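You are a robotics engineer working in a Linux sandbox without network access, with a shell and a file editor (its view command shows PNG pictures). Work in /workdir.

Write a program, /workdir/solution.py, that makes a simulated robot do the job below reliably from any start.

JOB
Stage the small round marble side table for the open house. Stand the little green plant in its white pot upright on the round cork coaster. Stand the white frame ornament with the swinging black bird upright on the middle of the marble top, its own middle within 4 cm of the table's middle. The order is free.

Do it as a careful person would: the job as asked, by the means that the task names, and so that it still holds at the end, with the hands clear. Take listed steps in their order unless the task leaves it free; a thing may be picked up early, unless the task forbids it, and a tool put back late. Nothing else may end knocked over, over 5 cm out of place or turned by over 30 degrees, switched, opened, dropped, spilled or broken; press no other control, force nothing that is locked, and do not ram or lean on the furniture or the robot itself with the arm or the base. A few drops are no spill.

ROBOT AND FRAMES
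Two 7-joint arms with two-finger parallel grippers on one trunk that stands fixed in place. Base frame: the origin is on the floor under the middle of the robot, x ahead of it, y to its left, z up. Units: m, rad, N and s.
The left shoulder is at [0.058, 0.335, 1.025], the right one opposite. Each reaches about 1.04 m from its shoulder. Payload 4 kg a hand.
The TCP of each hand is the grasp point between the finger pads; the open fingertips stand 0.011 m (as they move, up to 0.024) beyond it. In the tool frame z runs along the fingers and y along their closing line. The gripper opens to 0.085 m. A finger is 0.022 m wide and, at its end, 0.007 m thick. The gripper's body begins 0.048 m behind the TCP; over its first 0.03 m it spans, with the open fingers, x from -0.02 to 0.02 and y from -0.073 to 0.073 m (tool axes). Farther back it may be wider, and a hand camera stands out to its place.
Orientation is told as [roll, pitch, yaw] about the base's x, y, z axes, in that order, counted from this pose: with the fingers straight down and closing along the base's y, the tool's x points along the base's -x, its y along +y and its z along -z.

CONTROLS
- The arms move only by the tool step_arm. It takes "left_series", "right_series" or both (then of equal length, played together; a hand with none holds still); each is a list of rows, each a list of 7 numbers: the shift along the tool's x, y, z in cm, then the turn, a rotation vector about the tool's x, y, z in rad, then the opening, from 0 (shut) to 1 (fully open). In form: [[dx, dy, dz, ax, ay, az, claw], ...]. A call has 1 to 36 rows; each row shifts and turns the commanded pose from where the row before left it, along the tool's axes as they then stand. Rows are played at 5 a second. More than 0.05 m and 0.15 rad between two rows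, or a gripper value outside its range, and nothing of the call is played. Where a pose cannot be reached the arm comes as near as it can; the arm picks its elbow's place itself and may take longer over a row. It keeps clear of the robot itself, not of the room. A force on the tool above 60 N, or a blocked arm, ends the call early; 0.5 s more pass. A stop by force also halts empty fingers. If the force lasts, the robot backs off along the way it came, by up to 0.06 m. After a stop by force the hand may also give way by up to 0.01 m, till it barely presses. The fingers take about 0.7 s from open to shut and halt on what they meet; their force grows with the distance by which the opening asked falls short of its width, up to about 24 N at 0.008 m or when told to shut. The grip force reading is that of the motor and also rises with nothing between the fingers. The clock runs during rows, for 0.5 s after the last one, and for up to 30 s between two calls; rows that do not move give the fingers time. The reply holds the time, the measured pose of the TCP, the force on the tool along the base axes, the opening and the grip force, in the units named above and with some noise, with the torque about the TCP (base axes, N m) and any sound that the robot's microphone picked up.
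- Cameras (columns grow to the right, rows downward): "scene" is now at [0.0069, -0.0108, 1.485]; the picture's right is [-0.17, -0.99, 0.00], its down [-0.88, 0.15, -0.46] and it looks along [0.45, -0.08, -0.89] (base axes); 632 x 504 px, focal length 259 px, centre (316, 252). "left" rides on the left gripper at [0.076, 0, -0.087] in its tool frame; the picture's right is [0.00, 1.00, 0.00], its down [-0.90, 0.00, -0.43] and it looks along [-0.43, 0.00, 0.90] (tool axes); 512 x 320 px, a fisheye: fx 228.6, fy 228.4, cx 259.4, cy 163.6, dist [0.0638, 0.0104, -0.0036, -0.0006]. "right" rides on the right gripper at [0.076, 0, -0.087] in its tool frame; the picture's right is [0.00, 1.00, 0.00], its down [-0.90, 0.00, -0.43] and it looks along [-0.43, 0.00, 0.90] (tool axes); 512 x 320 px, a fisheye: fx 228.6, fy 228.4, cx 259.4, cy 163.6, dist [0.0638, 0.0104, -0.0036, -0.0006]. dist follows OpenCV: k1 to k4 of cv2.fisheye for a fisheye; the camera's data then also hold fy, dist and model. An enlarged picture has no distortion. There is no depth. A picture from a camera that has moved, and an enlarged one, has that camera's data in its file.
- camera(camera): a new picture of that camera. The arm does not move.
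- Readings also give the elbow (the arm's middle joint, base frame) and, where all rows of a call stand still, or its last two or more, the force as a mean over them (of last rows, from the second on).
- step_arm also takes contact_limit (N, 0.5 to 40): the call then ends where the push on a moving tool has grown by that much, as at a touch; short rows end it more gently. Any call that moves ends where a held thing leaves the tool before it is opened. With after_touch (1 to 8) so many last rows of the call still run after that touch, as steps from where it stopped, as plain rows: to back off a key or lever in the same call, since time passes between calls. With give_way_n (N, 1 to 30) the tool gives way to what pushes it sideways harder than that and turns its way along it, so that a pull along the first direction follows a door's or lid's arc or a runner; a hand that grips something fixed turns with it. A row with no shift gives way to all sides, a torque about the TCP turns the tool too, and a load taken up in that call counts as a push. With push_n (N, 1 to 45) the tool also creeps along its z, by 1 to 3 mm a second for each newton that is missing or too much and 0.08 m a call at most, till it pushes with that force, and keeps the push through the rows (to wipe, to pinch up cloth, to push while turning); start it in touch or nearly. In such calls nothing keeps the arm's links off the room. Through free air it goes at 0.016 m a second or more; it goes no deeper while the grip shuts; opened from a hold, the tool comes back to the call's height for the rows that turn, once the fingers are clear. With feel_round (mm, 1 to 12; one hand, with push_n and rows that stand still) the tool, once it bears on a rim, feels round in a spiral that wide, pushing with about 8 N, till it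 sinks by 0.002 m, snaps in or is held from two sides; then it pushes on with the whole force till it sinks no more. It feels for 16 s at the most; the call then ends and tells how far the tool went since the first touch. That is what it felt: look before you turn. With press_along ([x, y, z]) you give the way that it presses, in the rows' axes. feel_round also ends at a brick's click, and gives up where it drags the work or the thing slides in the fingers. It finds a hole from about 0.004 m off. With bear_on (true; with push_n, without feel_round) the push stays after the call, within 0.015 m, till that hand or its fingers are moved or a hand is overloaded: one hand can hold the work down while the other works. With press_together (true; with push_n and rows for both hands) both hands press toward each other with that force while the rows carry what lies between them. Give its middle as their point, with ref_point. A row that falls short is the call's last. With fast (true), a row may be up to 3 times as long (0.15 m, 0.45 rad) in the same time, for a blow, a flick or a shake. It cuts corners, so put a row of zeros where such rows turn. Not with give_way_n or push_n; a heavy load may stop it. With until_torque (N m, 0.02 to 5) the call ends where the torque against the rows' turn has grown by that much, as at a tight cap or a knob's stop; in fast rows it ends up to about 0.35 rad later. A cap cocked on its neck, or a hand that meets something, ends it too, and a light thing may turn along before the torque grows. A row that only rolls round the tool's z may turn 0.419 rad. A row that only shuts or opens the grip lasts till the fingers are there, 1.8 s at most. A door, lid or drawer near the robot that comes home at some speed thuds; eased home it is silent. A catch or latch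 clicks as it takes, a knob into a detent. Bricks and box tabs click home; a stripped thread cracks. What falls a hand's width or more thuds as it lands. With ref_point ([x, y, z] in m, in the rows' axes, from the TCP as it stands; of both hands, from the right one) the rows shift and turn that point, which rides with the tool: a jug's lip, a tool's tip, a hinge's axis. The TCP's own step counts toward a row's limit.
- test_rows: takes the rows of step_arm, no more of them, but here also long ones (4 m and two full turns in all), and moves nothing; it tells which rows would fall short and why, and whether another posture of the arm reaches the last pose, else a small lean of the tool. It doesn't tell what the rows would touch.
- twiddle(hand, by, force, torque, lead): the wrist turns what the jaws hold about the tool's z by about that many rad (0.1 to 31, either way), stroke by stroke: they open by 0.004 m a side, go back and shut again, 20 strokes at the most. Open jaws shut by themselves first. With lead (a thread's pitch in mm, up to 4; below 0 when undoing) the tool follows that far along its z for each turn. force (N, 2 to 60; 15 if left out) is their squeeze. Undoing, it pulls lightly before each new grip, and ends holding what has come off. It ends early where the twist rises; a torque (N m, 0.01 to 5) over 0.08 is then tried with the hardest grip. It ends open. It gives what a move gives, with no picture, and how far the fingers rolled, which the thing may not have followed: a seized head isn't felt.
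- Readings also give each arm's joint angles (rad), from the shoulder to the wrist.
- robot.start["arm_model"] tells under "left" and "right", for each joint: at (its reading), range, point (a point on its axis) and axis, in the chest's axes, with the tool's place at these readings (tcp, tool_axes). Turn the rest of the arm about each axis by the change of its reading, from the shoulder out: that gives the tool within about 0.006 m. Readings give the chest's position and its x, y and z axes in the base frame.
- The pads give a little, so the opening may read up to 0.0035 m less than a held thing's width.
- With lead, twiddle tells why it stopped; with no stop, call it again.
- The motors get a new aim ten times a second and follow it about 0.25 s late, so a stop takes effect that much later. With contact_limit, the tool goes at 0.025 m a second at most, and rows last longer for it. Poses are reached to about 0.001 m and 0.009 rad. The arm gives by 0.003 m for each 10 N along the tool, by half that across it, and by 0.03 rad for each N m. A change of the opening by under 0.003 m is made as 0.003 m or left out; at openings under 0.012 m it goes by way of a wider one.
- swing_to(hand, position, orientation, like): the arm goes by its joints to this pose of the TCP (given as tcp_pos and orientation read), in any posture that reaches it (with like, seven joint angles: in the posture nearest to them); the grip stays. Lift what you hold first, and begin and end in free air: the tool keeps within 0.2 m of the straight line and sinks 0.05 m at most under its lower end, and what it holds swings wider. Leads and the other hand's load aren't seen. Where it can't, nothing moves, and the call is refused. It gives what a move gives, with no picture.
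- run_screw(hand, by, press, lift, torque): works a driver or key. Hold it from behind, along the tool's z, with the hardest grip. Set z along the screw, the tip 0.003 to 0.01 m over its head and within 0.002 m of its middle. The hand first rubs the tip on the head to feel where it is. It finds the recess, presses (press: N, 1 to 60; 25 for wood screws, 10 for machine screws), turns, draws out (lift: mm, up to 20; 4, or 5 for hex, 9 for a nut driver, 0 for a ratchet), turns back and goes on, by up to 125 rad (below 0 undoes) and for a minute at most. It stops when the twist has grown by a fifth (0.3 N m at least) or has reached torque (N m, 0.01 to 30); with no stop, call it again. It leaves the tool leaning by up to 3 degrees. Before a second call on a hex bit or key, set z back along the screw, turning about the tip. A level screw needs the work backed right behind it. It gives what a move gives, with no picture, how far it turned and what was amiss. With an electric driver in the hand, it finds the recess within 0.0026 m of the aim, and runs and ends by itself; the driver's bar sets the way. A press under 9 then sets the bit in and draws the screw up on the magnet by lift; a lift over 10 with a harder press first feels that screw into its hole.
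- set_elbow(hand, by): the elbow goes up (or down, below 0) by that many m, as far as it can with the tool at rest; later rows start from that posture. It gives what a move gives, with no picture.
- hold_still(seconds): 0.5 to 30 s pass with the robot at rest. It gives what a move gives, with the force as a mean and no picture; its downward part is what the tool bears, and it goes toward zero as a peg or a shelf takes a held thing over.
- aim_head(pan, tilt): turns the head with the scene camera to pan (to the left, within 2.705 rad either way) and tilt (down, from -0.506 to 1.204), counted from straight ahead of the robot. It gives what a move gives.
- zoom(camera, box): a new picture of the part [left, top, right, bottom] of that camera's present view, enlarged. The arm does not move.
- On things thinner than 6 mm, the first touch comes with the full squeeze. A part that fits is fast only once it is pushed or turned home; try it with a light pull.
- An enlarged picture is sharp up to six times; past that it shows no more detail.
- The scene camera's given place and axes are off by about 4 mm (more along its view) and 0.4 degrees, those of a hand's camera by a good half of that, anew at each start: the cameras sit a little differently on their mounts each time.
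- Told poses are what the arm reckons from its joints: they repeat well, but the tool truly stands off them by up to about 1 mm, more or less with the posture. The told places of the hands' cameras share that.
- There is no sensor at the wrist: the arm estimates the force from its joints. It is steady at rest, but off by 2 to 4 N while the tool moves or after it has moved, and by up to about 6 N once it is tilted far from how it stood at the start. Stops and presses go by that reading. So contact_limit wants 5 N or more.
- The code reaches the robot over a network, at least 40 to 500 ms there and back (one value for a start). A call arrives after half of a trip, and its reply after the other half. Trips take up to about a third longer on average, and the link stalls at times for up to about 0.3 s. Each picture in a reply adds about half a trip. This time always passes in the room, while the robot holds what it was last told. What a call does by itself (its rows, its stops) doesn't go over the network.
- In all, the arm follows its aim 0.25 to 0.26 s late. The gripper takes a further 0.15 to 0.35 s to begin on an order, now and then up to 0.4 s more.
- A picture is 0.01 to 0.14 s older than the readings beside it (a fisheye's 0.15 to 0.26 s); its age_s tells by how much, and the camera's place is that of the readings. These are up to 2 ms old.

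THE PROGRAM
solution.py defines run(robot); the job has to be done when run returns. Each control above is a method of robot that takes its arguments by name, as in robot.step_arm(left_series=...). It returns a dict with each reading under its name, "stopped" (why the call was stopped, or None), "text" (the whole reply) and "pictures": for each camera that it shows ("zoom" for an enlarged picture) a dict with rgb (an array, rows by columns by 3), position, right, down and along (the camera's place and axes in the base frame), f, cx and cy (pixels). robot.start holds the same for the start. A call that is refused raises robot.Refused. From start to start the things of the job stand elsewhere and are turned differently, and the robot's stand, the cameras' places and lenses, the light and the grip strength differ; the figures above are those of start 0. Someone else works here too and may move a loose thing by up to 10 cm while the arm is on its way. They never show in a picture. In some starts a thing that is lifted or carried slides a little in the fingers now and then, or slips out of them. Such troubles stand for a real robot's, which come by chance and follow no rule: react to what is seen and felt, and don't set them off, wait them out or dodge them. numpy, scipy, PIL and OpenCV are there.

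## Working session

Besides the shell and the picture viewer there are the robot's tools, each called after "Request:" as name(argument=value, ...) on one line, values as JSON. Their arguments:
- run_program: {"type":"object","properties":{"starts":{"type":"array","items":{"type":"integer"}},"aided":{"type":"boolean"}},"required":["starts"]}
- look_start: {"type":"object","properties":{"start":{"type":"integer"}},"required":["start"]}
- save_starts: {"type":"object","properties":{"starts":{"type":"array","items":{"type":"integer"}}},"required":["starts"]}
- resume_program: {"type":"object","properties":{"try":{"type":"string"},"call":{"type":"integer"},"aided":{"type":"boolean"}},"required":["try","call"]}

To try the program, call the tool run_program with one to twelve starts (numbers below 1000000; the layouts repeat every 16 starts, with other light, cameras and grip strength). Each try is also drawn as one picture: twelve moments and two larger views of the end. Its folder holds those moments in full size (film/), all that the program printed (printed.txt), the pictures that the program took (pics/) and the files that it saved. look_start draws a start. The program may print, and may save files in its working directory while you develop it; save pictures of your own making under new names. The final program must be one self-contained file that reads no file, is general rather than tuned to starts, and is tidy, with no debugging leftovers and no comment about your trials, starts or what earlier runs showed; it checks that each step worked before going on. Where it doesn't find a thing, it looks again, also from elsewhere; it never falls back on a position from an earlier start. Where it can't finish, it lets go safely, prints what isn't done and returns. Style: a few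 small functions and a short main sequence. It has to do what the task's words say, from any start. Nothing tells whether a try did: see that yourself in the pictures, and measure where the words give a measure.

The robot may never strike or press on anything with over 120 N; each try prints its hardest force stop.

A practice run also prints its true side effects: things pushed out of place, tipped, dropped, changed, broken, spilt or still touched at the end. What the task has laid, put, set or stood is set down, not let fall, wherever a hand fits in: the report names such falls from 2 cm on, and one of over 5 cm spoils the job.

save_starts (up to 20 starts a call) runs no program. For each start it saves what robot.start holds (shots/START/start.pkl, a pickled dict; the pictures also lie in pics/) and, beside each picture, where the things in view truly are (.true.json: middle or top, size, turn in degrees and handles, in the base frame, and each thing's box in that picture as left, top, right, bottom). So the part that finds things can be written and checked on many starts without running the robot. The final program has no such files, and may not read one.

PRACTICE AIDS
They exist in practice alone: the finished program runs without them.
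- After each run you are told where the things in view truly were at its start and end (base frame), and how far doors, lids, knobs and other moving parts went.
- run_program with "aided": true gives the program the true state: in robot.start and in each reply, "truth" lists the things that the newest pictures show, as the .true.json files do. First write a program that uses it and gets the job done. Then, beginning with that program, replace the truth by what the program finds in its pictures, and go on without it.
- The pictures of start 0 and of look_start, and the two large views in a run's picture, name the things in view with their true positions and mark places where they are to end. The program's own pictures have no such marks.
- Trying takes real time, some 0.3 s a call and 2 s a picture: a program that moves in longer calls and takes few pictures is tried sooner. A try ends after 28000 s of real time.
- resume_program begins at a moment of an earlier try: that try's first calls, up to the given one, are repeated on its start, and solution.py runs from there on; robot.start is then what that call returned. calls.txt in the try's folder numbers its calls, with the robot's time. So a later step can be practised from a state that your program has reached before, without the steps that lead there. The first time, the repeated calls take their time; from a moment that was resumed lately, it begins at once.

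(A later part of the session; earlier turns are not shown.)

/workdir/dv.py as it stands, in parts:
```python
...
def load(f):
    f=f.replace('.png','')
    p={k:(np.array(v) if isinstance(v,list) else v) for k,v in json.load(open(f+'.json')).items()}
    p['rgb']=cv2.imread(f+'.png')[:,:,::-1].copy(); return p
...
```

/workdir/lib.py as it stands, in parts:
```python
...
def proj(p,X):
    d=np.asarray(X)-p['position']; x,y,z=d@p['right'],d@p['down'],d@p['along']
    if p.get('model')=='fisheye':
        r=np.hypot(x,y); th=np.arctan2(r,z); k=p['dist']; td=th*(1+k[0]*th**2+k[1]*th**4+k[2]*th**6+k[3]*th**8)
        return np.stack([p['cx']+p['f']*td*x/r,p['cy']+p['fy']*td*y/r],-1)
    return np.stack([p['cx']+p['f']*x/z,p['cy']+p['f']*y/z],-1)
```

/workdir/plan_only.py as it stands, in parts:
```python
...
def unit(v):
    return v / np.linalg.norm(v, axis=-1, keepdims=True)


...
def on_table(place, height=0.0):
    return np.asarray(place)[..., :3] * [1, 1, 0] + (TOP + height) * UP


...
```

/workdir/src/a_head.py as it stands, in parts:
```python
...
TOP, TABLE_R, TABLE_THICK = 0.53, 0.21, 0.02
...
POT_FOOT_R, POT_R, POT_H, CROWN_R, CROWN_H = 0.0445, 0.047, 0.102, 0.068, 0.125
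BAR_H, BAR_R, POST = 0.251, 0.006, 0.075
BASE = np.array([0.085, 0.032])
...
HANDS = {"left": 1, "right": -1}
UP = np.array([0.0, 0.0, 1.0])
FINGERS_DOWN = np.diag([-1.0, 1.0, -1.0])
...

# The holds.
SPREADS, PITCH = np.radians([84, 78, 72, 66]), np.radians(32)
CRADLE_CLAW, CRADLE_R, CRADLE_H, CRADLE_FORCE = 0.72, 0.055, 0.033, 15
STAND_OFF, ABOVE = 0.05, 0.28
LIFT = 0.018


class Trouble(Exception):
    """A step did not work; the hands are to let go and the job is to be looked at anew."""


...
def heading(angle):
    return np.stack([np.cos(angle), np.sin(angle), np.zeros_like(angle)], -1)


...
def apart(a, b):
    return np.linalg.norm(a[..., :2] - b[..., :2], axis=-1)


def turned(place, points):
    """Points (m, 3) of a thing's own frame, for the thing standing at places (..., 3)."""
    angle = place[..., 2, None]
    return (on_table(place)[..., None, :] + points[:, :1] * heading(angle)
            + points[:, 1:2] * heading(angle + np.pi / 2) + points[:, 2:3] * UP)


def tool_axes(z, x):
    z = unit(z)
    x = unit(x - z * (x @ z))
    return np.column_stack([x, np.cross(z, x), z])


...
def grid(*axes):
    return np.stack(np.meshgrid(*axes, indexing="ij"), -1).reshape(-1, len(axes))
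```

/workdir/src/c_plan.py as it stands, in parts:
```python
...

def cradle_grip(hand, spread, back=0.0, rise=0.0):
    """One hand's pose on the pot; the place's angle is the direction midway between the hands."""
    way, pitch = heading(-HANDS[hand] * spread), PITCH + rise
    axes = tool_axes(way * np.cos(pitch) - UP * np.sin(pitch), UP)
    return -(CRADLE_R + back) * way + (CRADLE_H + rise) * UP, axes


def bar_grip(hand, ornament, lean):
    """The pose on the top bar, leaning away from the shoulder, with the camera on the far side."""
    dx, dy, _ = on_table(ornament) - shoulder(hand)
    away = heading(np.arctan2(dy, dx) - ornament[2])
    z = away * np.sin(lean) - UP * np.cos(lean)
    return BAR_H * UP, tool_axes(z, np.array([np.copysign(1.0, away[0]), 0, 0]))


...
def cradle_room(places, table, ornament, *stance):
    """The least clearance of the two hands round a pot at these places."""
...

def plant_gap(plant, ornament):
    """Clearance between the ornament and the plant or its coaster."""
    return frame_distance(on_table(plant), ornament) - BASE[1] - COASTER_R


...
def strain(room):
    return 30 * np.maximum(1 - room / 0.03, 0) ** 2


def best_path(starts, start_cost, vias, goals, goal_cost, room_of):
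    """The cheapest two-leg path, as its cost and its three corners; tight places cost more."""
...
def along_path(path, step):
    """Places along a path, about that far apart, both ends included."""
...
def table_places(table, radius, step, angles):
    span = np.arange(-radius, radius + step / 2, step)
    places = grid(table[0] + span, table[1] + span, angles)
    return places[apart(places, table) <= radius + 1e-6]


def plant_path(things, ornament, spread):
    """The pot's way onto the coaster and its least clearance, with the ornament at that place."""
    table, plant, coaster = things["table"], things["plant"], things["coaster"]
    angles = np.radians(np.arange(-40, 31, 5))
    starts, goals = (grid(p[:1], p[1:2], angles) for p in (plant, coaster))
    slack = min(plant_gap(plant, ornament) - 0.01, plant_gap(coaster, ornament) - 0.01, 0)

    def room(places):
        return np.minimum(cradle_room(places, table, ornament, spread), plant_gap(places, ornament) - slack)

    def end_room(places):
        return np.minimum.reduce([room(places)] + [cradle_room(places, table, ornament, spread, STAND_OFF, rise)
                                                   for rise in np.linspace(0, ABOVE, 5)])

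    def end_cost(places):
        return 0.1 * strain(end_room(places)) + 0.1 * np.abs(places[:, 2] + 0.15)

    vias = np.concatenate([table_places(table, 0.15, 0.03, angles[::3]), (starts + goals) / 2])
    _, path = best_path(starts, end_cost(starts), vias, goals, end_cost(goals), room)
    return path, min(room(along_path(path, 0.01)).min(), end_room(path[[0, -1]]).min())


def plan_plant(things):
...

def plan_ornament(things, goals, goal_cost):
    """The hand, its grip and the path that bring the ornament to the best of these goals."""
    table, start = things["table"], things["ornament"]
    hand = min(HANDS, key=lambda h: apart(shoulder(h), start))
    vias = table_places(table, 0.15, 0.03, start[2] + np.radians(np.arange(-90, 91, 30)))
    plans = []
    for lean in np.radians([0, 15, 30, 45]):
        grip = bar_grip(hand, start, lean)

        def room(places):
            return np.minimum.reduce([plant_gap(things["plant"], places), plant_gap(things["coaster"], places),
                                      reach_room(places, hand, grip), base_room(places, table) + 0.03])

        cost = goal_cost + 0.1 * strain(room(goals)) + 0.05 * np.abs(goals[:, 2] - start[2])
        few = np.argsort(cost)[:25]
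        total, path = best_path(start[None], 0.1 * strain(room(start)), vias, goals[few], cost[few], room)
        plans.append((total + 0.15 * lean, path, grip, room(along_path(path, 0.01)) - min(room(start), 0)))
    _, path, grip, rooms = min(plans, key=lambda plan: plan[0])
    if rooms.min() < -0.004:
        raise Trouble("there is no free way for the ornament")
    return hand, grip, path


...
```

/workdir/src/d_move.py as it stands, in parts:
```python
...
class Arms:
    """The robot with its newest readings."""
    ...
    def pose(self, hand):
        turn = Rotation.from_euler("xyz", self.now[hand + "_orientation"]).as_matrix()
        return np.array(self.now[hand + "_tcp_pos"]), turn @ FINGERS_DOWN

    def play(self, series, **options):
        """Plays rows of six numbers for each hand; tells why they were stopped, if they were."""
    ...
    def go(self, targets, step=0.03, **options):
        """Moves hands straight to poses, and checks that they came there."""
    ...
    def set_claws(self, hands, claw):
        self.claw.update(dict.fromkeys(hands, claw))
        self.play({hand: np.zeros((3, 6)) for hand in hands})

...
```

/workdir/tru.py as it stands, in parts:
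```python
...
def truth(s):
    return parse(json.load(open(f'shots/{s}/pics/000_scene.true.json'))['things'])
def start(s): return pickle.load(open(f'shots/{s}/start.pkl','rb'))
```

View /workdir/start0/pics/000_scene.png

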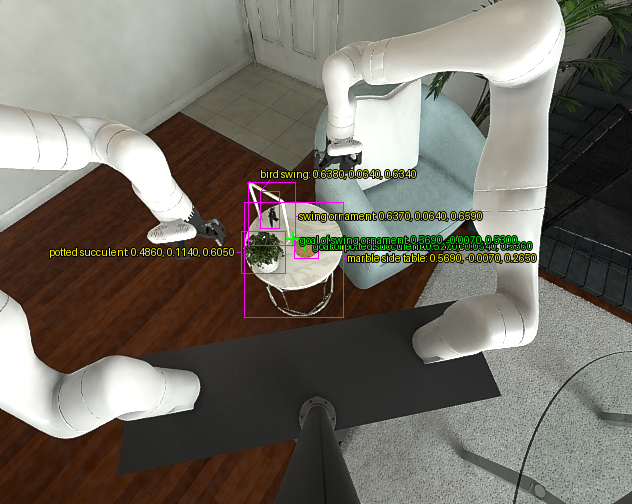

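```bash
cd /workdir; ls runs; ls runs/011_*/ | head -30; cat lib.py; cat mont.py; cat tru.py; cat carve.py; cat shots/0/pics/*scene*.true.json
```

```text
002_start1
003_start0
004_start0
005_start0
006_start0
007_start11
007_start2
007_start3
007_start5
007_start6
007_start7
008_start2
010_start3
010_start7
011_start0
011_start14
011_start3
011_start4
012_start0
013_start11
013_start14
013_start15
013_start2
013_start5
013_start7
014_start17
014_start18
014_start23
014_start27
014_start29
014_start31
015_start1
015_start11
015_start15
015_start2
015_start7
015_start9
016_start17
016_start18
016_start23
016_start27
016_start29
016_start31
017_start17
017_start18
017_start23
017_start27
017_start31
runs/011_start0/:
calls.txt
film
film.png
log.pkl
pics
printed.txt
solution.py

runs/011_start14/:
calls.txt
film
film.png
log.pkl
pics
printed.txt
solution.py

runs/011_start3/:
calls.txt
film
film.png
log.pkl
pics
printed.txt
solution.py

runs/011_start4/:
calls.txt
film
import numpy as np, cv2, pickle
from scipy.spatial.transform import Rotation as Rot
R0=np.diag([-1.,1,-1])
def rot_of(rpy): return Rot.from_euler('xyz',rpy).as_matrix()@R0
def rpy_of(R): return Rot.from_matrix(R@R0).as_euler('xyz')
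def pose(r,h): return np.array(r[h+'_tcp_pos']),rot_of(r[h+'_orientation'])
def rows_to(p,R,p1,R1,claw,step=0.04,turn=0.13):
    rv=Rot.from_matrix(R.T@R1).as_rotvec()
    n=max(1,int(np.ceil(max(np.linalg.norm(p1-p)/step,np.linalg.norm(rv)/turn))))
    rows=[]
    for i in range(n):
        Ri=R@Rot.from_rotvec(rv*i/n).as_matrix()
        rows.append([*map(float,100*Ri.T@(p1-p)/n),*map(float,rv/n),claw])
    return rows
def frame(z,x):
    z=np.array(z,float);z/=np.linalg.norm(z);x=np.array(x,float);x=x-z*(x@z);x/=np.linalg.norm(x)
    return np.column_stack([x,np.cross(z,x),z])
def parse(things):
    o={}
    for t in things:
        n=t['name']
        if n=='marble side table' and 'top' in t: o['table']=np.array(t['top'])
        if n=='coaster' and 'top' in t: o['coaster']=np.array(t['top'])
        if n=='potted succulent': o['plant']=np.array(t['centre']); o['plant_t']=t
        if n=='swing ornament': o['orn']=np.array(t['centre']); o['orn_t']=t
    return o
def proj(p,X):
    d=np.asarray(X)-p['position']; x,y,z=d@p['right'],d@p['down'],d@p['along']
    if p.get('model')=='fisheye':
        r=np.hypot(x,y); th=np.arctan2(r,z); k=p['dist']; td=th*(1+k[0]*th**2+k[1]*th**4+k[2]*th**6+k[3]*th**8)
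        return np.stack([p['cx']+p['f']*td*x/r,p['cy']+p['fy']*td*y/r],-1)
    return np.stack([p['cx']+p['f']*x/z,p['cy']+p['f']*y/z],-1)
import sys,glob
from PIL import Image
fs=[f for a in sys.argv[2:] for f in sorted(glob.glob(a))]; n=int(sys.argv[1])
ims=[Image.open(f) for f in fs]; w=max(i.size[0] for i in ims); rows=[ims[i:i+n] for i in range(0,len(ims),n)]
hs=[max(i.size[1] for i in r) for r in rows]
W=Image.new('RGB',(w*n,sum(hs)))
for j,r in enumerate(rows):
    for i,im in enumerate(r): W.paste(im,(i*w,sum(hs[:j])))
W.save('m.png'); print(fs)
import json,pickle,numpy as np
def parse(things):
    o={}
    for t in things:
        n=t['name']
        if n=='marble side table' and 'top' in t: o['table']=np.array(t['top'])
        if n=='coaster' and 'top' in t: o['coaster']=np.array(t['top'])
        if n=='potted succulent': o['plant']=np.array(t['centre']); o['plant_t']=t
        if n=='swing ornament': o['orn']=np.array(t['centre']); o['orn_t']=t
    return o
def truth(s):
    return parse(json.load(open(f'shots/{s}/pics/000_scene.true.json'))['things'])
def start(s): return pickle.load(open(f'shots/{s}/start.pkl','rb'))
import pickle,glob,numpy as np,cv2
from lib import proj
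def green(rgb):
    r,g,b=rgb.astype(np.float32).transpose(2,0,1)+4
    return cv2.GaussianBlur(((g>r*1.05)&(g>b*1.25)).astype(np.float32),(0,0),1.2)
az=np.radians(np.arange(-180,180,1.5)); zs=np.arange(.152,.004,-.002); rs=np.arange(.048,.075,.002)
Z,A,R=np.meshgrid(zs,az,rs,indexing='ij')
acc=np.zeros(Z.shape); cnt=np.zeros(Z.shape); seen=set()
for f in glob.glob('runs/01[146]_*/log.pkl'):
    for e in pickle.load(open(f,'rb')):
        if e['tag']!='standoff' or e['truth']['pt']['tilt']>0: continue
        c=e['truth']['plant']; yaw=np.radians(e['truth']['pt']['yaw'])
        d=np.stack([np.cos(A+yaw),np.sin(A+yaw),0*A],-1)
        X=c*[1,1,0]+R[...,None]*d+(.53+Z)[...,None]*[0,0,1]
        for k,v in e['views'].items():
            if k=='scene': continue
            w=v['position']-c; w[2]=0; w/=np.linalg.norm(w); key=(round(np.degrees(np.arctan2(w[1],w[0])-yaw)%360/6),round(v['position'][2]/.02))
            if key in seen: continue
            seen.add(key)
            ok=d@w>np.cos(np.radians(80))
            uv=proj(v,X).astype(np.float32).reshape(len(zs),-1,2); g=cv2.remap(green(v['rgb']),uv[...,0],uv[...,1],cv2.INTER_LINEAR).reshape(Z.shape)
            ok&=((uv[...,1]>2)&(uv[...,1]<200)).reshape(Z.shape)
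            acc+=g*ok; cnt+=ok
F=acc/np.maximum(cnt,3); np.savez('carve.npz',F=F,zs=zs,az=az,rs=rs); print(len(seen))
im=cv2.resize((255*F.max(2)).astype(np.uint8),None,fx=6,fy=6); im=cv2.cvtColor(im,cv2.COLOR_GRAY2BGR)
for a in range(-180,180,30): cv2.line(im,((a+180)*4+3,0),((a+180)*4+3,600),(0,0,160)); cv2.putText(im,str(a),((a+180)*4+4,438),0,.45,(0,255,255))
for z in (20,40,60,80,100): cv2.line(im,(0,(152-z)*3+3),(1440,(152-z)*3+3),(0,110,0)); cv2.putText(im,str(z),(2,(152-z)*3),0,.45,(0,255,255))
rows=[im]
for lo,hi in((.06,.09),(.045,.06),(.01,.045)):
    m=(zs>=lo)&(zs<hi); t=cv2.cvtColor(cv2.resize((255*F[m].max(0).T[::-1]).astype(np.uint8),None,fx=6,fy=8),cv2.COLOR_GRAY2BGR)
    for r in(50,60,70): cv2.putText(t,str(r),(2,(74-r)*4+8),0,.45,(0,255,255))
    t[0]=255; rows.append(t)
cv2.imwrite('m.png',np.vstack(rows))
{"time_s": 0.0, "things": [{"name": "potted succulent", "centre": [0.486, 0.114, 0.605], "size": [0.136, 0.134, 0.15], "yaw": -45.0, "tilt": 0, "foot_top_z": [0.53, 0.68], "box": [241, 231, 285, 273]}, {"name": "coaster", "top": [0.527, -0.054, 0.536], "size": [0.08, 0.08], "yaw": 35.0}, {"name": "swing ornament", "centre": [0.637, 0.064, 0.659], "size": [0.17, 0.064, 0.257], "yaw": 46.0, "tilt": 0, "foot_top_z": [0.53, 0.787], "box": [248, 182, 295, 245]}, {"name": "marble side table", "top": [0.569, -0.007, 0.53], "size": [0.29, 0.29], "yaw": -45.0}, {"name": "bird swing", "centre": [0.638, 0.064, 0.634], "moves": "turns", "axis": [0.7, 0.72, 0.0], "pivot": [0.637, 0.064, 0.78], "now": -1.9, "shut_open": [-70.0, 70.0], "box": [260, 191, 279, 228]}, {"name": "coaster", "centre": [0.527, -0.054, 0.533], "size": [0.1, 0.1, 0.006], "yaw": 35.0, "tilt": 0, "foot_top_z": [0.53, 0.536], "box": [294, 237, 318, 258]}, {"name": "marble side table", "centre":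 [0.569, -0.007, 0.265], "size": [0.42, 0.42, 0.53], "yaw": -45.0, "tilt": 0, "foot_top_z": [0.0, 0.53], "box": [244, 202, 343, 317]}]}
```

```bash
cd /workdir; cat > sv.py <<'E'
import pickle,sys,numpy as np,cv2
L=pickle.load(open(sys.argv[1],'rb'))
print([(i,e['tag']) for i,e in enumerate(L)])
rows=[]
for i in map(int,sys.argv[2:]):
    ims=[v['rgb'] for v in L[i]['views'].values()]
    print({k:(v['rgb'].shape,round(v['f'])) for k,v in L[i]['views'].items()})
    h=400
    rows.append(np.hstack([cv2.resize(m,(int(m.shape[1]*h/m.shape[0]),h)) for m in ims]))
w=max(r.shape[1] for r in rows)
cv2.imwrite('m.png',np.vstack([np.pad(r,((0,0),(0,w-r.shape[1]),(0,0))) for r in rows])[...,::-1])
E
python3 sv.py runs/011_start3/log.pkl 0 1 2
```

```text
[(0, 'survey'), (1, 'above'), (2, 'standoff')]
{'scene': ((504, 632, 3), 842), 'left': ((320, 512, 3), 229), 'right': ((320, 512, 3), 229)}
{'scene': ((504, 632, 3), 842), 'left': ((320, 512, 3), 229), 'right': ((320, 512, 3), 229)}
{'scene': ((504, 632, 3), 842), 'left': ((320, 512, 3), 229), 'right': ((320, 512, 3), 229)}
```

View /workdir/m.png

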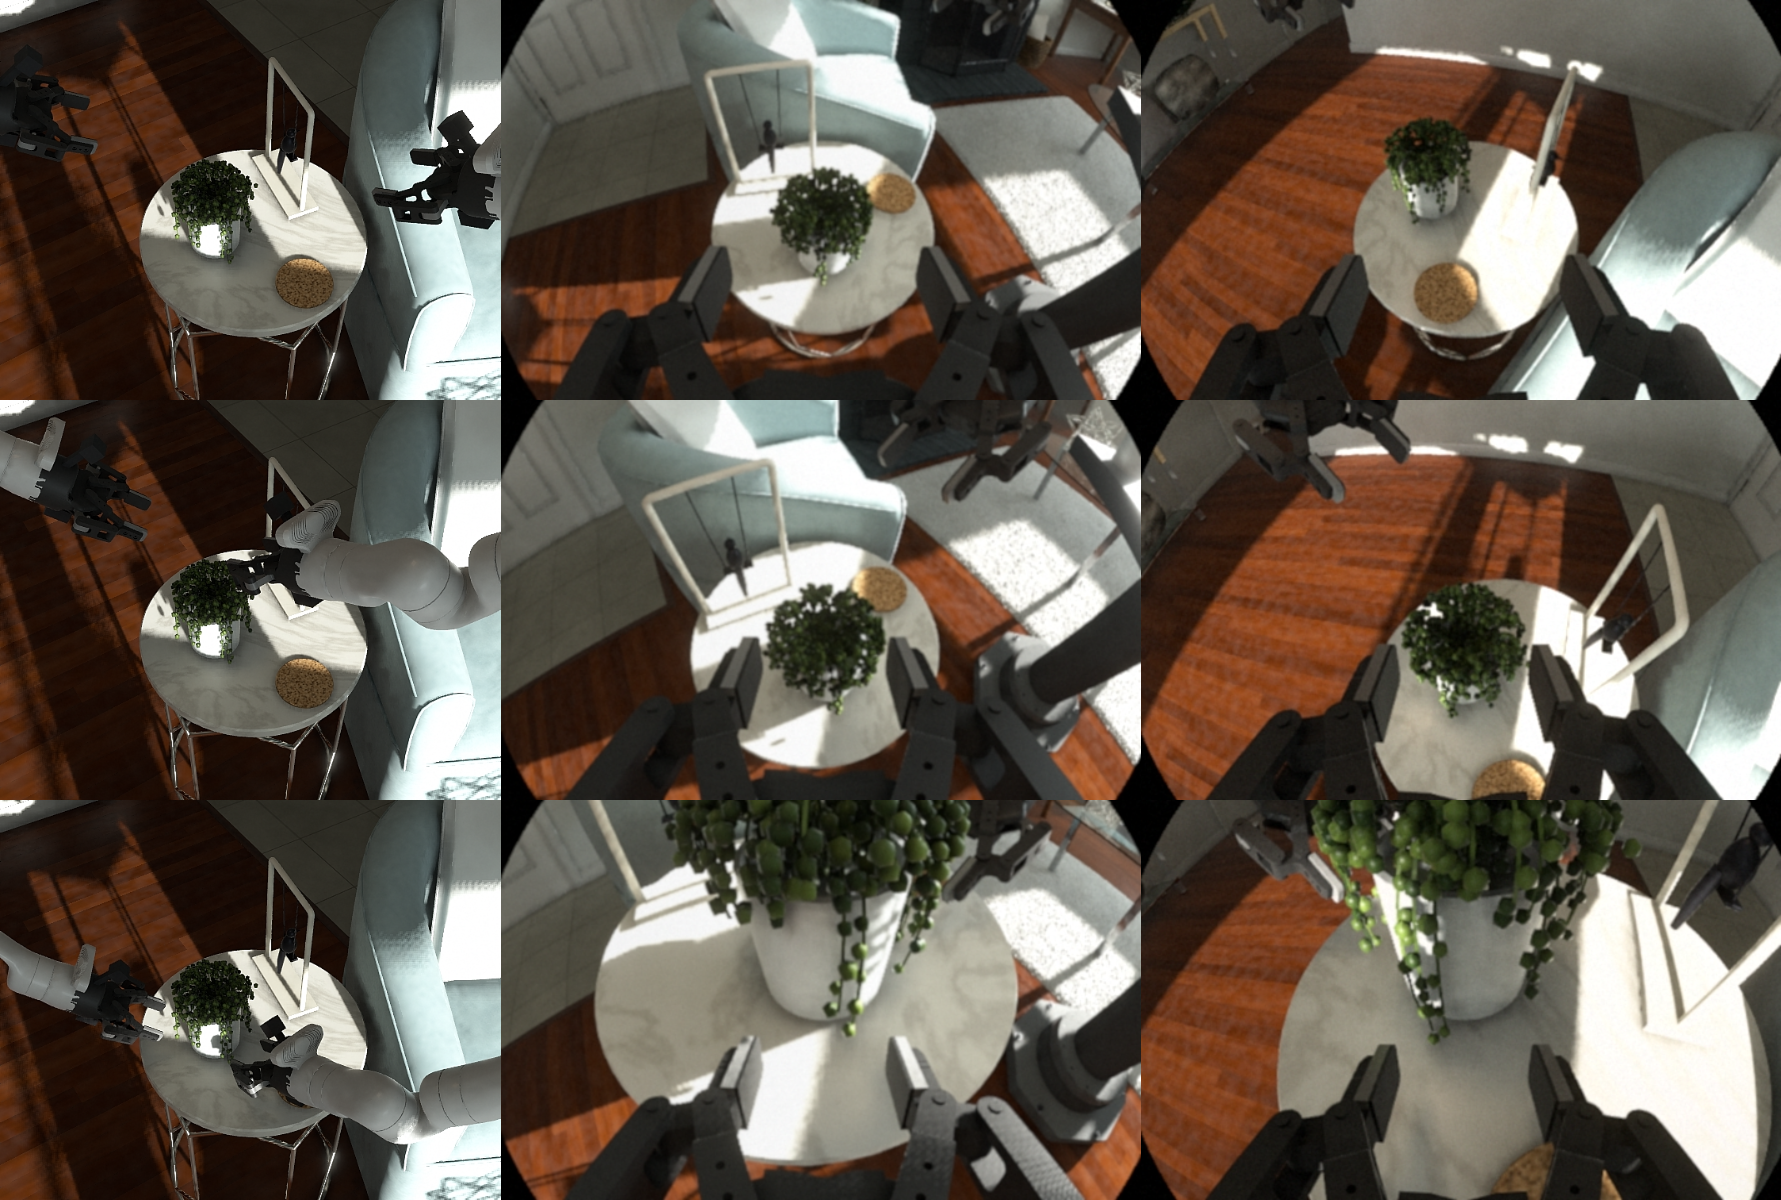

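```bash
cd /workdir; cat tspread2.py; python3 - <<'E'
import json,glob
for s in range(16):
    T=json.load(open(f'shots/{s}/pics/000_scene.true.json'))['things']
    d={t['name']:t for t in T if 'centre' in t}
    tb=d['marble side table']
    f=lambda n:[round(d[n]['centre'][i]-tb['centre'][i],3) for i in (0,1)]+[d[n]['yaw']] if n in d else None
    print(s,tb['centre'][:2],tb['yaw'],'P',f('potted succulent'),'C',f('coaster'),'O',f('swing ornament'))
E
cat runs/017_start17/printed.txt runs/017_start23/printed.txt | cut -c1-330
```

```text
import plan_only as S, numpy as np, time, sys
from tru import *
S.CRADLE_H=float(sys.argv[1]); S.PITCH=np.radians(float(sys.argv[2]))
for s in range(16):
    t=truth(s); th=dict(table=t['table']*[1,1,0],coaster=t['coaster']*[1,1,0],plant=t['plant']*[1,1,0],ornament=np.array([*t['orn'][:2],np.radians(t['orn_t']['yaw'])]))
    out=[]
    for sp in S.SPREADS:
        p,r=S.plant_path(th,th['ornament'],sp)
        out.append('%.0f: %6.3f %4.0f %4.0f'%(np.degrees(sp),r,np.degrees(p[0,2]),np.degrees(p[2,2])))
    print('%2d'%s,' | '.join(out), (th['coaster']-th['table'])[:2].round(3))
0 [0.569, -0.007] -45.0 P [-0.083, 0.121, -45.0] C [-0.042, -0.047, 35.0] O [0.068, 0.071, 46.0]
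1 [0.564, 0.013] -45.0 P [-0.083, 0.12, -45.0] C None O [0.065, -0.105, -69.0]
2 [0.532, 0.045] -45.0 P [-0.057, 0.071, 36.0] C [-0.116, -0.094, -76.0] O [0.086, -0.12, -149.0]
3 [0.754, 0.172] -45.0 P [-0.036, 0.059, 155.0] C [-0.095, -0.111, -45.0] O [0.124, -0.034, 36.0]
m-25 s74 plain az[72, 168, -140, -44] [gap  90 a 14 s -0 z  0 t0 F19,20 f18,19][gap  89 a 15 s -2 z 16 t3 F20,7 f17,17][gap  92 a 17 s -3 z 11 t3 F0,4 STOP r5 (right hand) f4,4] retry rel 6
m-25 s74 PRESS az[64, 160, -148, -52] [gap  91 a 14 s -2 z  0 t0 F28,21 f19,20][gap  93 a 15 s  1 z  0 t0 F10,3 STOP r2 (right hand) f6,6] rel 1
m-12 s84 plain az[80, 176, -112, -16] [gap  93 a  5 s -2 z  1 t1 F20,19 f18,21][gap  93 a  6 s -2 z 17 t2 F19,19 f19,17][gap  89 a  6 s -3 z 18 t7 F30,19 f16,16][gap  89 a  6 s -3 z 18 t6 F30,19 f15,19][gap  89 a  5 s -3 z  4 t6 F30,19 f20,17] retry rel 7
m-12 s84 PRESS az[83, 179, -109, -13] [gap  92 a  6 s -2 z  1 t1 F18,21 f19,20][gap  87 a  6 s -8 z 15 t10 F12,21 STOP r6 (right hand) f7,7] retry rel 24
m0 s74 plain az[111, -153, -101, -5] [gap  89 a 14 s  0 z  0 t0 F19,19 f18,20][gap  89 a 13 s -0 z 16 t0 F19,19 f18,19][gap  89 a 13 s -0 z 16 t0 F19,18 f21,17][gap  89 a 14 s  1 z 15 t0 F20,19 f17,19][gap  89 a 14 s  0 z  1 t1 F19,18 f18,19] retry rel 6
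m0 s74 PRESS az[109, -155, -103, -7] [gap  89 a 14 s -0 z  0 t0 F19,19 f18,19][gap  89 a 13 s -0 z 15 t1 F18,18 f20,21][gap  89 a 13 s  0 z 16 t1 F19,19 f19,21][gap  89 a 13 s -1 z 15 t1 F19,18 f20,20][gap  89 a 13 s -0 z  1 t1 F19,18 f18,20] retry rel 7
m-12 s74 plain az[96, -168, -116, -20] [gap  88 a 13 s -0 z  0 t0 F20,19 f18,20][gap  88 a 14 s -0 z 16 t0 F20,19 f19,18][gap  89 a 14 s -0 z 14 t0 F20,18 f20,17][gap  90 a 14 s -1 z 14 t0 F20,18 f18,19][gap  90 a 14 s -1 z  1 t0 F20,18 f18,19] retry rel 7
m-12 s74 PRESS az[103, -161, -109, -13] [gap  88 a 13 s  0 z  0 t0 F19,20 f18,20][gap  88 a 14 s -1 z 14 t1 F18,20 f20,19][gap  88 a 14 s -1 z 14 t1 F17,20 f19,20][gap  88 a 14 s -1 z 14 t1 F18,20 f21,21][gap  88 a 14 s -1 z  1 t1 F18,19 f21,20] retry rel 9
m-25 s74 plain az[49, 145, -163, -67] [gap 111 a 11 s-10 z  0 t0 F8,18 f18,20][gap 107 a  7 s-14 z 12 t5 F9,20 f16,15][gap 111 a  9 s-12 z 10 t5 F2,10 STOP r4 (left hand)  f6,4] rel 11
m-25 s74 PRESS az[63, 159, -149, -53] [gap  91 a 15 s -2 z  0 t0 F28,18 f20,18][gap  93 a 16 s  0 z  1 t2 F10,3 STOP r2 (right hand) f7,6] retry rel 4
m-12 s84 plain az[78, 174, -114, -18] [gap  95 a  4 s -3 z  0 t0 F9,19 f21,20][gap  95 a  4 s -3 z 17 t1 F7,20 f19,20][gap  92 a  5 s -5 z 18 t4 F18,18 f19,19][gap  93 a  5 s -5 z 18 t4 F18,19 f19,17][gap  93 a  5 s -4 z  3 t4 F19,18 f17,16] retry rel 7
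m-12 s84 PRESS az[83, 179, -109, -13] [gap  93 a  6 s -2 z  1 t2 F20,19 f20,19][gap  93 a  6 s -4 z 18 t5 F20,18 f21,19][gap  93 a  6 s -5 z 18 t5 F19,18 f22,19][gap  93 a  6 s -5 z 17 t5 F19,18 f21,19][gap  93 a  6 s -6 z  4 t5 F19,18 f19,18] retry rel 12
m0 s74 plain az[107, -157, -105, -9] [gap  88 a 13 s -0 z  0 t0 F20,19 f20,19][gap  88 a 13 s -1 z 16 t0 F20,18 f18,18][gap  89 a 13 s -1 z 16 t0 F20,19 f17,19][gap  88 a 13 s -0 z 16 t1 F20,18 f20,19][gap  88 a 13 s -1 z  0 t1 F20,18 f18,19] retry rel 8
m0 s74 PRESS az[104, -160, -108, -12] [gap  88 a 13 s -1 z  0 t0 F21,21 f20,18][gap  88 a 13 s -1 z 16 t0 F21,21 f21,20][gap  89 a 13 s -2 z 16 t1 F21,21 f21,21][gap  89 a 14 s -2 z 16 t1 F21,21 f21,20][gap  89 a 13 s -2 z  1 t1 F21,21 f22,18] retry rel 11
m-12 s74 plain az[92, -172, -120, -24] [gap 110 a  8 s  8 z  1 t1 F19,18 f23,23][gap 111 a  9 s  9 z 17 t1 F18,17 f24,22][gap 111 a  8 s  8 z 17 t1 F19,19 f22,22][gap 118 a  8 s  7 z 14 t2 F6,3 STOP r5 (right hand) f9,6] rel 15
m-12 s74 PRESS az[93, -171, -119, -23] [gap 111 a 10 s  8 z  1 t1 F20,10 f23,20][gap 111 a 10 s  7 z 17 t2 F20,10 f22,23][gap 110 a 10 s  8 z 17 t2 F20,10 f23,22][gap 110 a 10 s  8 z 17 t2 F19,11 f24,22][gap 110 a 10 s  8 z  3 t2 F19,10 f22,19] retry rel 9Traceback (most recent call last):
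  File "<stdin>", line 5, in <module>
KeyError: 'marble side table'
```

```bash
cd /workdir; cat > tfing.py <<'E'
import numpy as np,sys
exec(open('src/a_head.py').read())
STR=np.array([[-47,.065,.045],[-38,.067,.028],[0,.058,.045],[14,.061,.055],[50,.059,.023],[62,.065,.015],[70,.065,.015],[105,.068,.056],[111,.062,.058],[157,.059,.058],[163,.066,.042]])
for H,pitch in((.03,30),(.025,30),(.023,26)):
  for claw in (.6,.8,.95):
    p=np.radians(pitch); F=grid([-.007,.007],[-(.0425*claw+.004),.0425*claw+.004],np.arange(-.03,.013,.004))
    R=np.sqrt(.045**2-(.0425*claw)**2)+.017
    out=''
    for az in range(-180,180,4):
        way=-heading(np.radians(az)); A=tool_axes(way*np.cos(p)-UP*np.sin(p),UP)
        P=-R*way+H*UP+F@A.T
        S=STR[:,1:2]*heading(np.radians(STR[:,0]))
        d=np.hypot(apart(P[:,None],S),np.maximum(STR[:,2]+.003-P[:,2:],0)).min()-.009
        out+='#' if d<0 else str(min(9,int(d*1000)))
    print(H,pitch,'%.2f'%claw,out)
print(' '*14+''.join('%-15d'%a for a in range(-180,180,60)))
E
python3 tfing.py
```

```text
0.03 30 0.60 1####379999999999999999841######4896420######231##########04962#########158851####37999995
0.03 30 0.80 951####1589999999999962#######38742001330###############047998533###############3699999999
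0.03 30 0.95 9973#####036999999741#######16420###144420################024112452###########131125799999
0.025 30 0.60 2###26999999999999999999752#####48998631#####231##########04962#########1589741##148999996
0.025 30 0.80 951###1479999999999999631#####389864446520##############048999963##########2###03799999999
0.025 30 0.95 9973####03699999999852######16864322468520#############223468656852###########155579999999
0.023 26 0.60 421247999999999999999999962#####48999854#####241##########04962#########158996311369999997
0.023 26 0.80 9631013699999999999999741#####389987678643##############048999963##########220014899999999
0.023 26 0.95 99730###258999999998630#####16987555679630#############255789999952###########257999999999
              -180           -120           -60            0              60             120            
```

```bash
cd /workdir; cp -r src src_old; python3 - <<'E'
import re
a=open('src/a_head.py').read()
a=a.replace('''BAR_H, BAR_R''','''STRANDS = np.array([  # the stiff strands that hang over the pot: angle in degrees, radius, height of the end
    [-47, 0.065, 0.045], [-38, 0.067, 0.028], [0, 0.058, 0.045], [14, 0.061, 0.055], [52, 0.059, 0.023],
    [62, 0.065, 0.015], [69, 0.065, 0.015], [105, 0.068, 0.056], [111, 0.062, 0.058], [157, 0.059, 0.058],
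    [163, 0.066, 0.042]])
BAR_H, BAR_R''',1)
a=a[:a.index('# The holds.')]+'''# The holds.
SPREADS, PITCH = np.radians([84, 78, 72, 66]), np.radians(30)
CRADLE_CLAW, CRADLE_R, CRADLE_H, CRADLE_PLAY, CRADLE_FORCE = 0.8, 0.046, 0.025, 0.014, 20
STAND_OFF, ABOVE = 0.045, 0.26
LIFT = 0.018
'''+a[a.index('\n\nclass Trouble'):]
open('src/a_head.py','w').write(a)
c=open('src/c_plan.py').read()
old=c[c.index('def cradle_grip'):c.index('def bar_grip')]
c=c.replace(old,'''def cradle_grip(hand, spread, back=0.0, rise=0.0, play=CRADLE_PLAY):
    """One hand's pose at the pot; the place's angle is the direction midway between the hands."""
    way, pitch = heading(-HANDS[hand] * spread), PITCH + rise
    axes = tool_axes(way * np.cos(pitch) - UP * np.sin(pitch), UP)
    return [0, play * HANDS[hand], CRADLE_H + rise] - CRADLE_R * way - back * axes[:, 2], axes


''')
c=c.replace('''def plant_gap(''','''def strand_room(places, plant, spread):
    """The least clearance between the four fingers on the pot and the plant's strands."""
    ends = turned(plant, STRANDS[:, 1:2] * heading(np.radians(STRANDS[:, 0])) + STRANDS[:, 2:] * UP)
    grips = [cradle_grip(hand, spread, play=0) for hand in HANDS]
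    fingers = turned(places, np.concatenate([position + FINGERS @ axes.T for position, axes in grips]))[..., None, :]
    return np.hypot(apart(fingers, ends), np.maximum(ends[:, 2] - fingers[..., 2], 0)).min((-1, -2)) - 0.007


def plant_gap(''')
old=c[c.index('def plant_path'):c.index('def plan_ornament')]
c=c.replace(old,'''def plant_path(things, ornament, spread):
    """The pot's way onto the coaster with the ornament at that place: its cost, corners and least clearance."""
    table, plant, coaster = things["table"], things["plant"], things["coaster"]
    angles = np.radians(np.arange(-48, 41, 2))
    starts, goals = grid(plant[:1], plant[1:2], angles), grid(coaster[:1], coaster[1:2], angles[::2])
    slack = min(plant_gap(plant, ornament) - 0.01, plant_gap(coaster, ornament) - 0.01, 0)

    def room(places):
        return np.minimum(cradle_room(places, table, ornament, spread), plant_gap(places, ornament) - slack)

    def end_room(places):
        return np.minimum.reduce([room(places)] + [cradle_room(places, table, ornament, spread, STAND_OFF, rise)
                                                   for rise in np.linspace(0, ABOVE, 5)])

    start_room = np.minimum(end_room(starts), 3 * strand_room(starts, plant, spread))
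    few = np.argsort(-start_room)[:5]
    vias = np.concatenate([table_places(table, 0.15, 0.03, angles[::8]), (starts[::2] + goals) / 2])
    cost, path = best_path(starts[few], 0.1 * strain(start_room[few]), vias, goals, 0.1 * strain(end_room(goals)), room)
    return cost, path, min(room(along_path(path, 0.01)).min(), end_room(path[[0, -1]]).min())


''')
a=open('src/a_head.py').read()
a=a.replace('''
# The holds.''','''FINGERS = np.array([[x, y, z] for x in (-0.007, 0.007) for y in (-0.038, 0.038) for z in np.arange(-0.03, 0.013, 0.006)])

# The holds.''')
open('src/a_head.py','w').write(a)
open('src/c_plan.py','w').write(c)
E
cat src/a_head.py src/c_plan.py > plan_only.py; cat > tspread3.py <<'E'
import plan_only as S, numpy as np, time, sys
from tru import *
def things(s):
    t=truth(s); a=np.radians(t['plant_t']['yaw'])
    return dict(table=t['table']*[1,1,0],coaster=t['coaster']*[1,1,0],plant=t['plant']*[1,1,0]+.002*S.heading(a)-.0043*S.heading(a+np.pi/2)+[0,0,a],ornament=np.array([*t['orn'][:2],np.radians(t['orn_t']['yaw'])]))
if __name__=='__main__':
  for s in range(16):
    th=things(s); out=[]; t0=time.time()
    for sp in S.SPREADS:
        c,p,r=S.plant_path(th,th['ornament'],sp)
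        out.append('%.0f: c%5.1f r%3.0f f%3.0f %3.0f %3.0f'%(np.degrees(sp),c,r*1e3,1e3*S.strand_room(p[0],th['plant'],sp),np.degrees(p[0,2]),np.degrees(p[2,2])))
    print('%2d'%s,' | '.join(out), '%.0f %.1fs'%(1e3*S.plant_gap(th['coaster'],th['ornament']),time.time()-t0))
E
python3 tspread3.py
```

```text
 0 84: c  6.6 r -9 f  8   2  -4 | 78: c  3.6 r  0 f 11   2   0 | 72: c  2.4 r  6 f 11   8   0 | 66: c  2.8 r 10 f  5   8   0 4 2.3s
 1 84: c  0.3 r 32 f  8   2  -4 | 78: c  0.2 r 35 f 11   2   0 | 72: c  0.3 r 24 f 11   8   0 | 66: c  5.7 r -7 f  5   8   0 92 2.2s
 2 84: c  1.8 r  8 f 10  -8 -12 | 78: c  1.7 r  9 f 12  -6  -4 | 72: c  1.6 r 11 f  8  -2   0 | 66: c  9.2 r-20 f  5 -24   0 70 2.2s
 3 84: c 15.7 r-20 f -3   0 -12 | 78: c  8.5 r  4 f -4  -2 -16 | 72: c  5.8 r -7 f -3 -10 -20 | 66: c  1.3 r 12 f  4 -12 -24 80 2.2s
 4 84: c 18.3 r-36 f  1  -6 -12 | 78: c 11.0 r-23 f -2 -10 -16 | 72: c  4.4 r -4 f -1 -12 -20 | 66: c  0.9 r 16 f  7 -14 -16 38 2.4s
 5 84: c  5.1 r -6 f -2  -4  -8 | 78: c  2.8 r 11 f  1  -8  -4 | 72: c  1.3 r 22 f  4  -6 -16 | 66: c  2.5 r 28 f  1  -4  -4 77 2.3s
 6 84: c 16.6 r-32 f  8   0 -24 | 78: c 11.1 r-21 f  8   6 -28 | 72: c  6.9 r-11 f  8  12 -32 | 66: c  5.6 r -3 f  3  14 -32 114 2.4s
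 7 84: c  4.7 r 13 f -1   0 -32 | 78: c  3.5 r  9 f  3  -2 -24 | 72: c  2.6 r 10 f  4  -6 -20 | 66: c  2.9 r  8 f  4 -12 -16 78 2.2s
 8 84: c 10.5 r-21 f  8   2 -24 | 78: c  7.2 r-12 f 11   2 -24 | 72: c  6.3 r -9 f  7   4 -20 | 66: c  8.3 r-10 f  2 -18 -12 25 2.2s
 9 84: c  3.7 r  2 f  6  -6 -20 | 78: c  2.8 r  5 f  8  -2 -16 | 72: c  2.5 r  6 f  8   4 -12 | 66: c  2.9 r  3 f  9 -20  -4 45 2.3s
10 84: c  3.1 r  7 f  5  -2  -8 | 78: c  1.3 r 14 f  9   0  -8 | 72: c  0.7 r 22 f  7   4  -8 | 66: c  3.3 r  4 f  1   4   0 79 2.1s
11 84: c  3.6 r 20 f -1 -20 -20 | 78: c  3.6 r 19 f -1 -26 -16 | 72: c  2.3 r  5 f  3   8   0 | 66: c  0.2 r 27 f  9   8   0 58 2.0s
12 84: c 15.4 r-29 f  8   2 -24 | 78: c 13.7 r-28 f 11   2 -28 | 72: c 11.1 r-21 f  9   6 -20 | 66: c 11.3 r-20 f  4 -20 -16 82 2.0s
13 84: c  4.6 r -3 f  8  -6 -12 | 78: c  0.4 r 22 f  8  -8 -20 | 72: c  0.5 r 21 f  8 -14 -16 | 66: c  1.7 r 36 f  3 -14 -16 36 2.0s
14 84: c 14.7 r-29 f  8  -6 -20 | 78: c 14.2 r-28 f 10  -2 -16 | 72: c 15.5 r-31 f  8   4  -8 | 66: c 14.7 r-30 f  9 -22  -4 76 2.1s
15 84: c  4.0 r  2 f  1 -12 -24 | 78: c  4.5 r  1 f  1  -6 -16 | 72: c  4.5 r -1 f  1   0 -12 | 66: c  5.0 r 10 f -1 -32  -4 69 2.0s
```

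```bash
cd /workdir; cat > arm_v.py <<'E'
import pickle,numpy as np,cv2,sys
from lib import proj
import plan_only as S
from tru import *
ims=[]
def draw(v,table,sc=2):
    im=cv2.resize(v['rgb'],None,fx=sc,fy=sc,interpolation=cv2.INTER_CUBIC).copy()
    a,b=S.on_table(table)+S.ARMREST; d=S.unit(b-a); u=S.unit(np.cross(d,S.UP)); w=np.cross(u,d)
    t=np.linspace(0,2*np.pi,40)[:,None]
    for k in np.linspace(0,1,5):
        P=a+k*(b-a)+S.ARMREST_R*(np.cos(t)*u+np.sin(t)*w)
        cv2.polylines(im,[((proj(v,P)+.5)*sc).astype(np.int32)],False,(255,0,0),1)
    return im
L=pickle.load(open('runs/011_start14/log.pkl','rb')); print([e['tag'] for e in L])
for e,c in((L[0],'left'),(L[0],'right'),(L[2],'left')):
    ims.append(draw(e['views'][c],e['truth']['table'],1.7))
v=start(14)['pictures']['scene']; im=draw(v,truth(14)['table'],3); u=((proj(v,truth(14)['table']+[0,-.2,0])+.5)*3).astype(int)
ims.append(im[u[1]-272:u[1]+272,u[0]-435:u[0]+435])
cv2.imwrite('m.png',np.vstack([np.hstack(ims[:2]),np.hstack(ims[2:])])[...,::-1])
E
python3 arm_v.py; cut -c1-260 runs/011_start14/printed.txt | head -30
```

```text
[]
start    t=  0.0 fl=[0.0, 0.0, 0.0] fr=[0.0, 0.0, 0.0] w=0.0852,0.0852 F=0,0 hz=0.890,0.815 gap=0.4846 ahead=-0.0278 side=0.1180 P=[0.534, 0.093, 0.605] 0 42.0 | O=[0.632, -0.078, 0.659] 0 48.0 C=[ 0.425 -0.118] 
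TROUBLE swing_to was refused: it found no way there; nothing moved
trouble  t=  8.9 fl=[-0.4, 0.9, -0.5] fr=[-0.1, 1.8, 0.1] w=0.0852,0.0852 F=0,0 hz=0.950,0.970 gap=0.5184 ahead=0.1279 side=0.0758 P=[0.534, 0.093, 0.605] 0 42.0 | O=[0.632, -0.078, 0.659] 0 48.0 C=[ 0.425 -0.118] Traceback (most recent call last):
  File "/workdir/arm_v.py", line 15, in <module>
    for e,c in((L[0],'left'),(L[0],'right'),(L[2],'left')):
                ~^^^
IndexError: list index out of range
```

View /workdir/m.png

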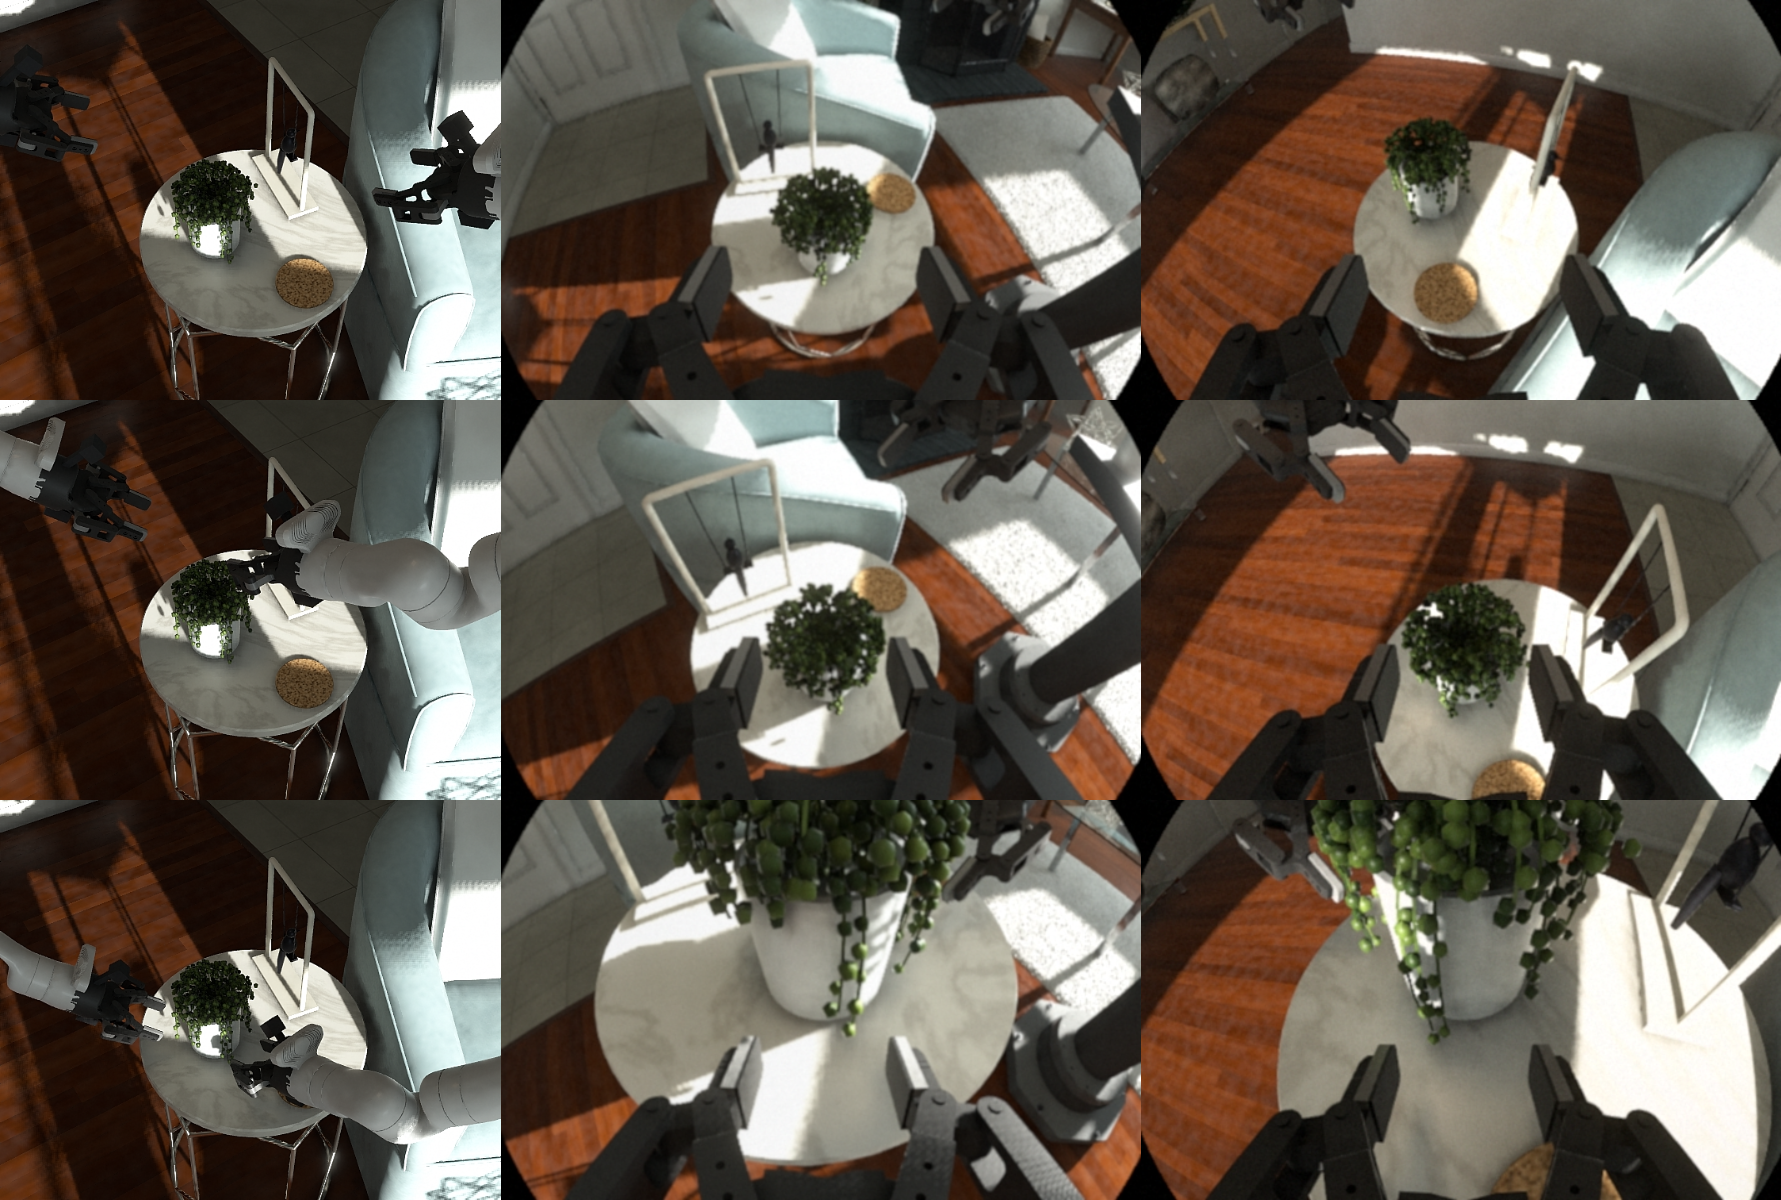

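```bash
cd /workdir/src; cat > e_arm.py <<'E'

def run(robot):
    arms=Arms(robot)
    t=[x for x in robot.start['truth']['things'] if x['name']=='marble side table'][0] if isinstance(robot.start['truth'],dict) else [x for x in robot.start['truth'] if x['name']=='marble side table'][0]
    c=on_table(np.array([*(t.get('top') or t['centre'])[:2],0]))
    arms.go({h:(arms.pose(h)[0]*[1,1,0]+.95*UP,arms.pose(h)[1]) for h in HANDS})
    arms.set_claws(['right'],0.)
    for x in (-.22,-.17,-.12,-.06,0.,.06):
        out=[]
        for y in (-.25,-.29,-.33,-.37,-.41):
            y=y+.35*(x+.1)
            p=c+[x,y,.15]
            try:
                arms.go({'right':(arms.pose('right')[0]*[1,1,0]+p[2]*UP if out or x>-.2 else p+.2*UP,FINGERS_DOWN)})
                arms.go({'right':(p,FINGERS_DOWN)})
            except Trouble as e:
                print(e); continue
            s=arms.play({'right':np.tile([0,0,1.,0,0,0],(14,1))},contact_limit=6)
            out.append('(%.3f,%.3f) %s'%(x,y,'%.3f'%(arms.pose('right')[0][2]-.024-TOP) if s else 'none'))
        print(' '.join(out))
E
cat a_head.py c_plan.py d_move.py e_arm.py > ../solution.py
```

```text
(no output)
```

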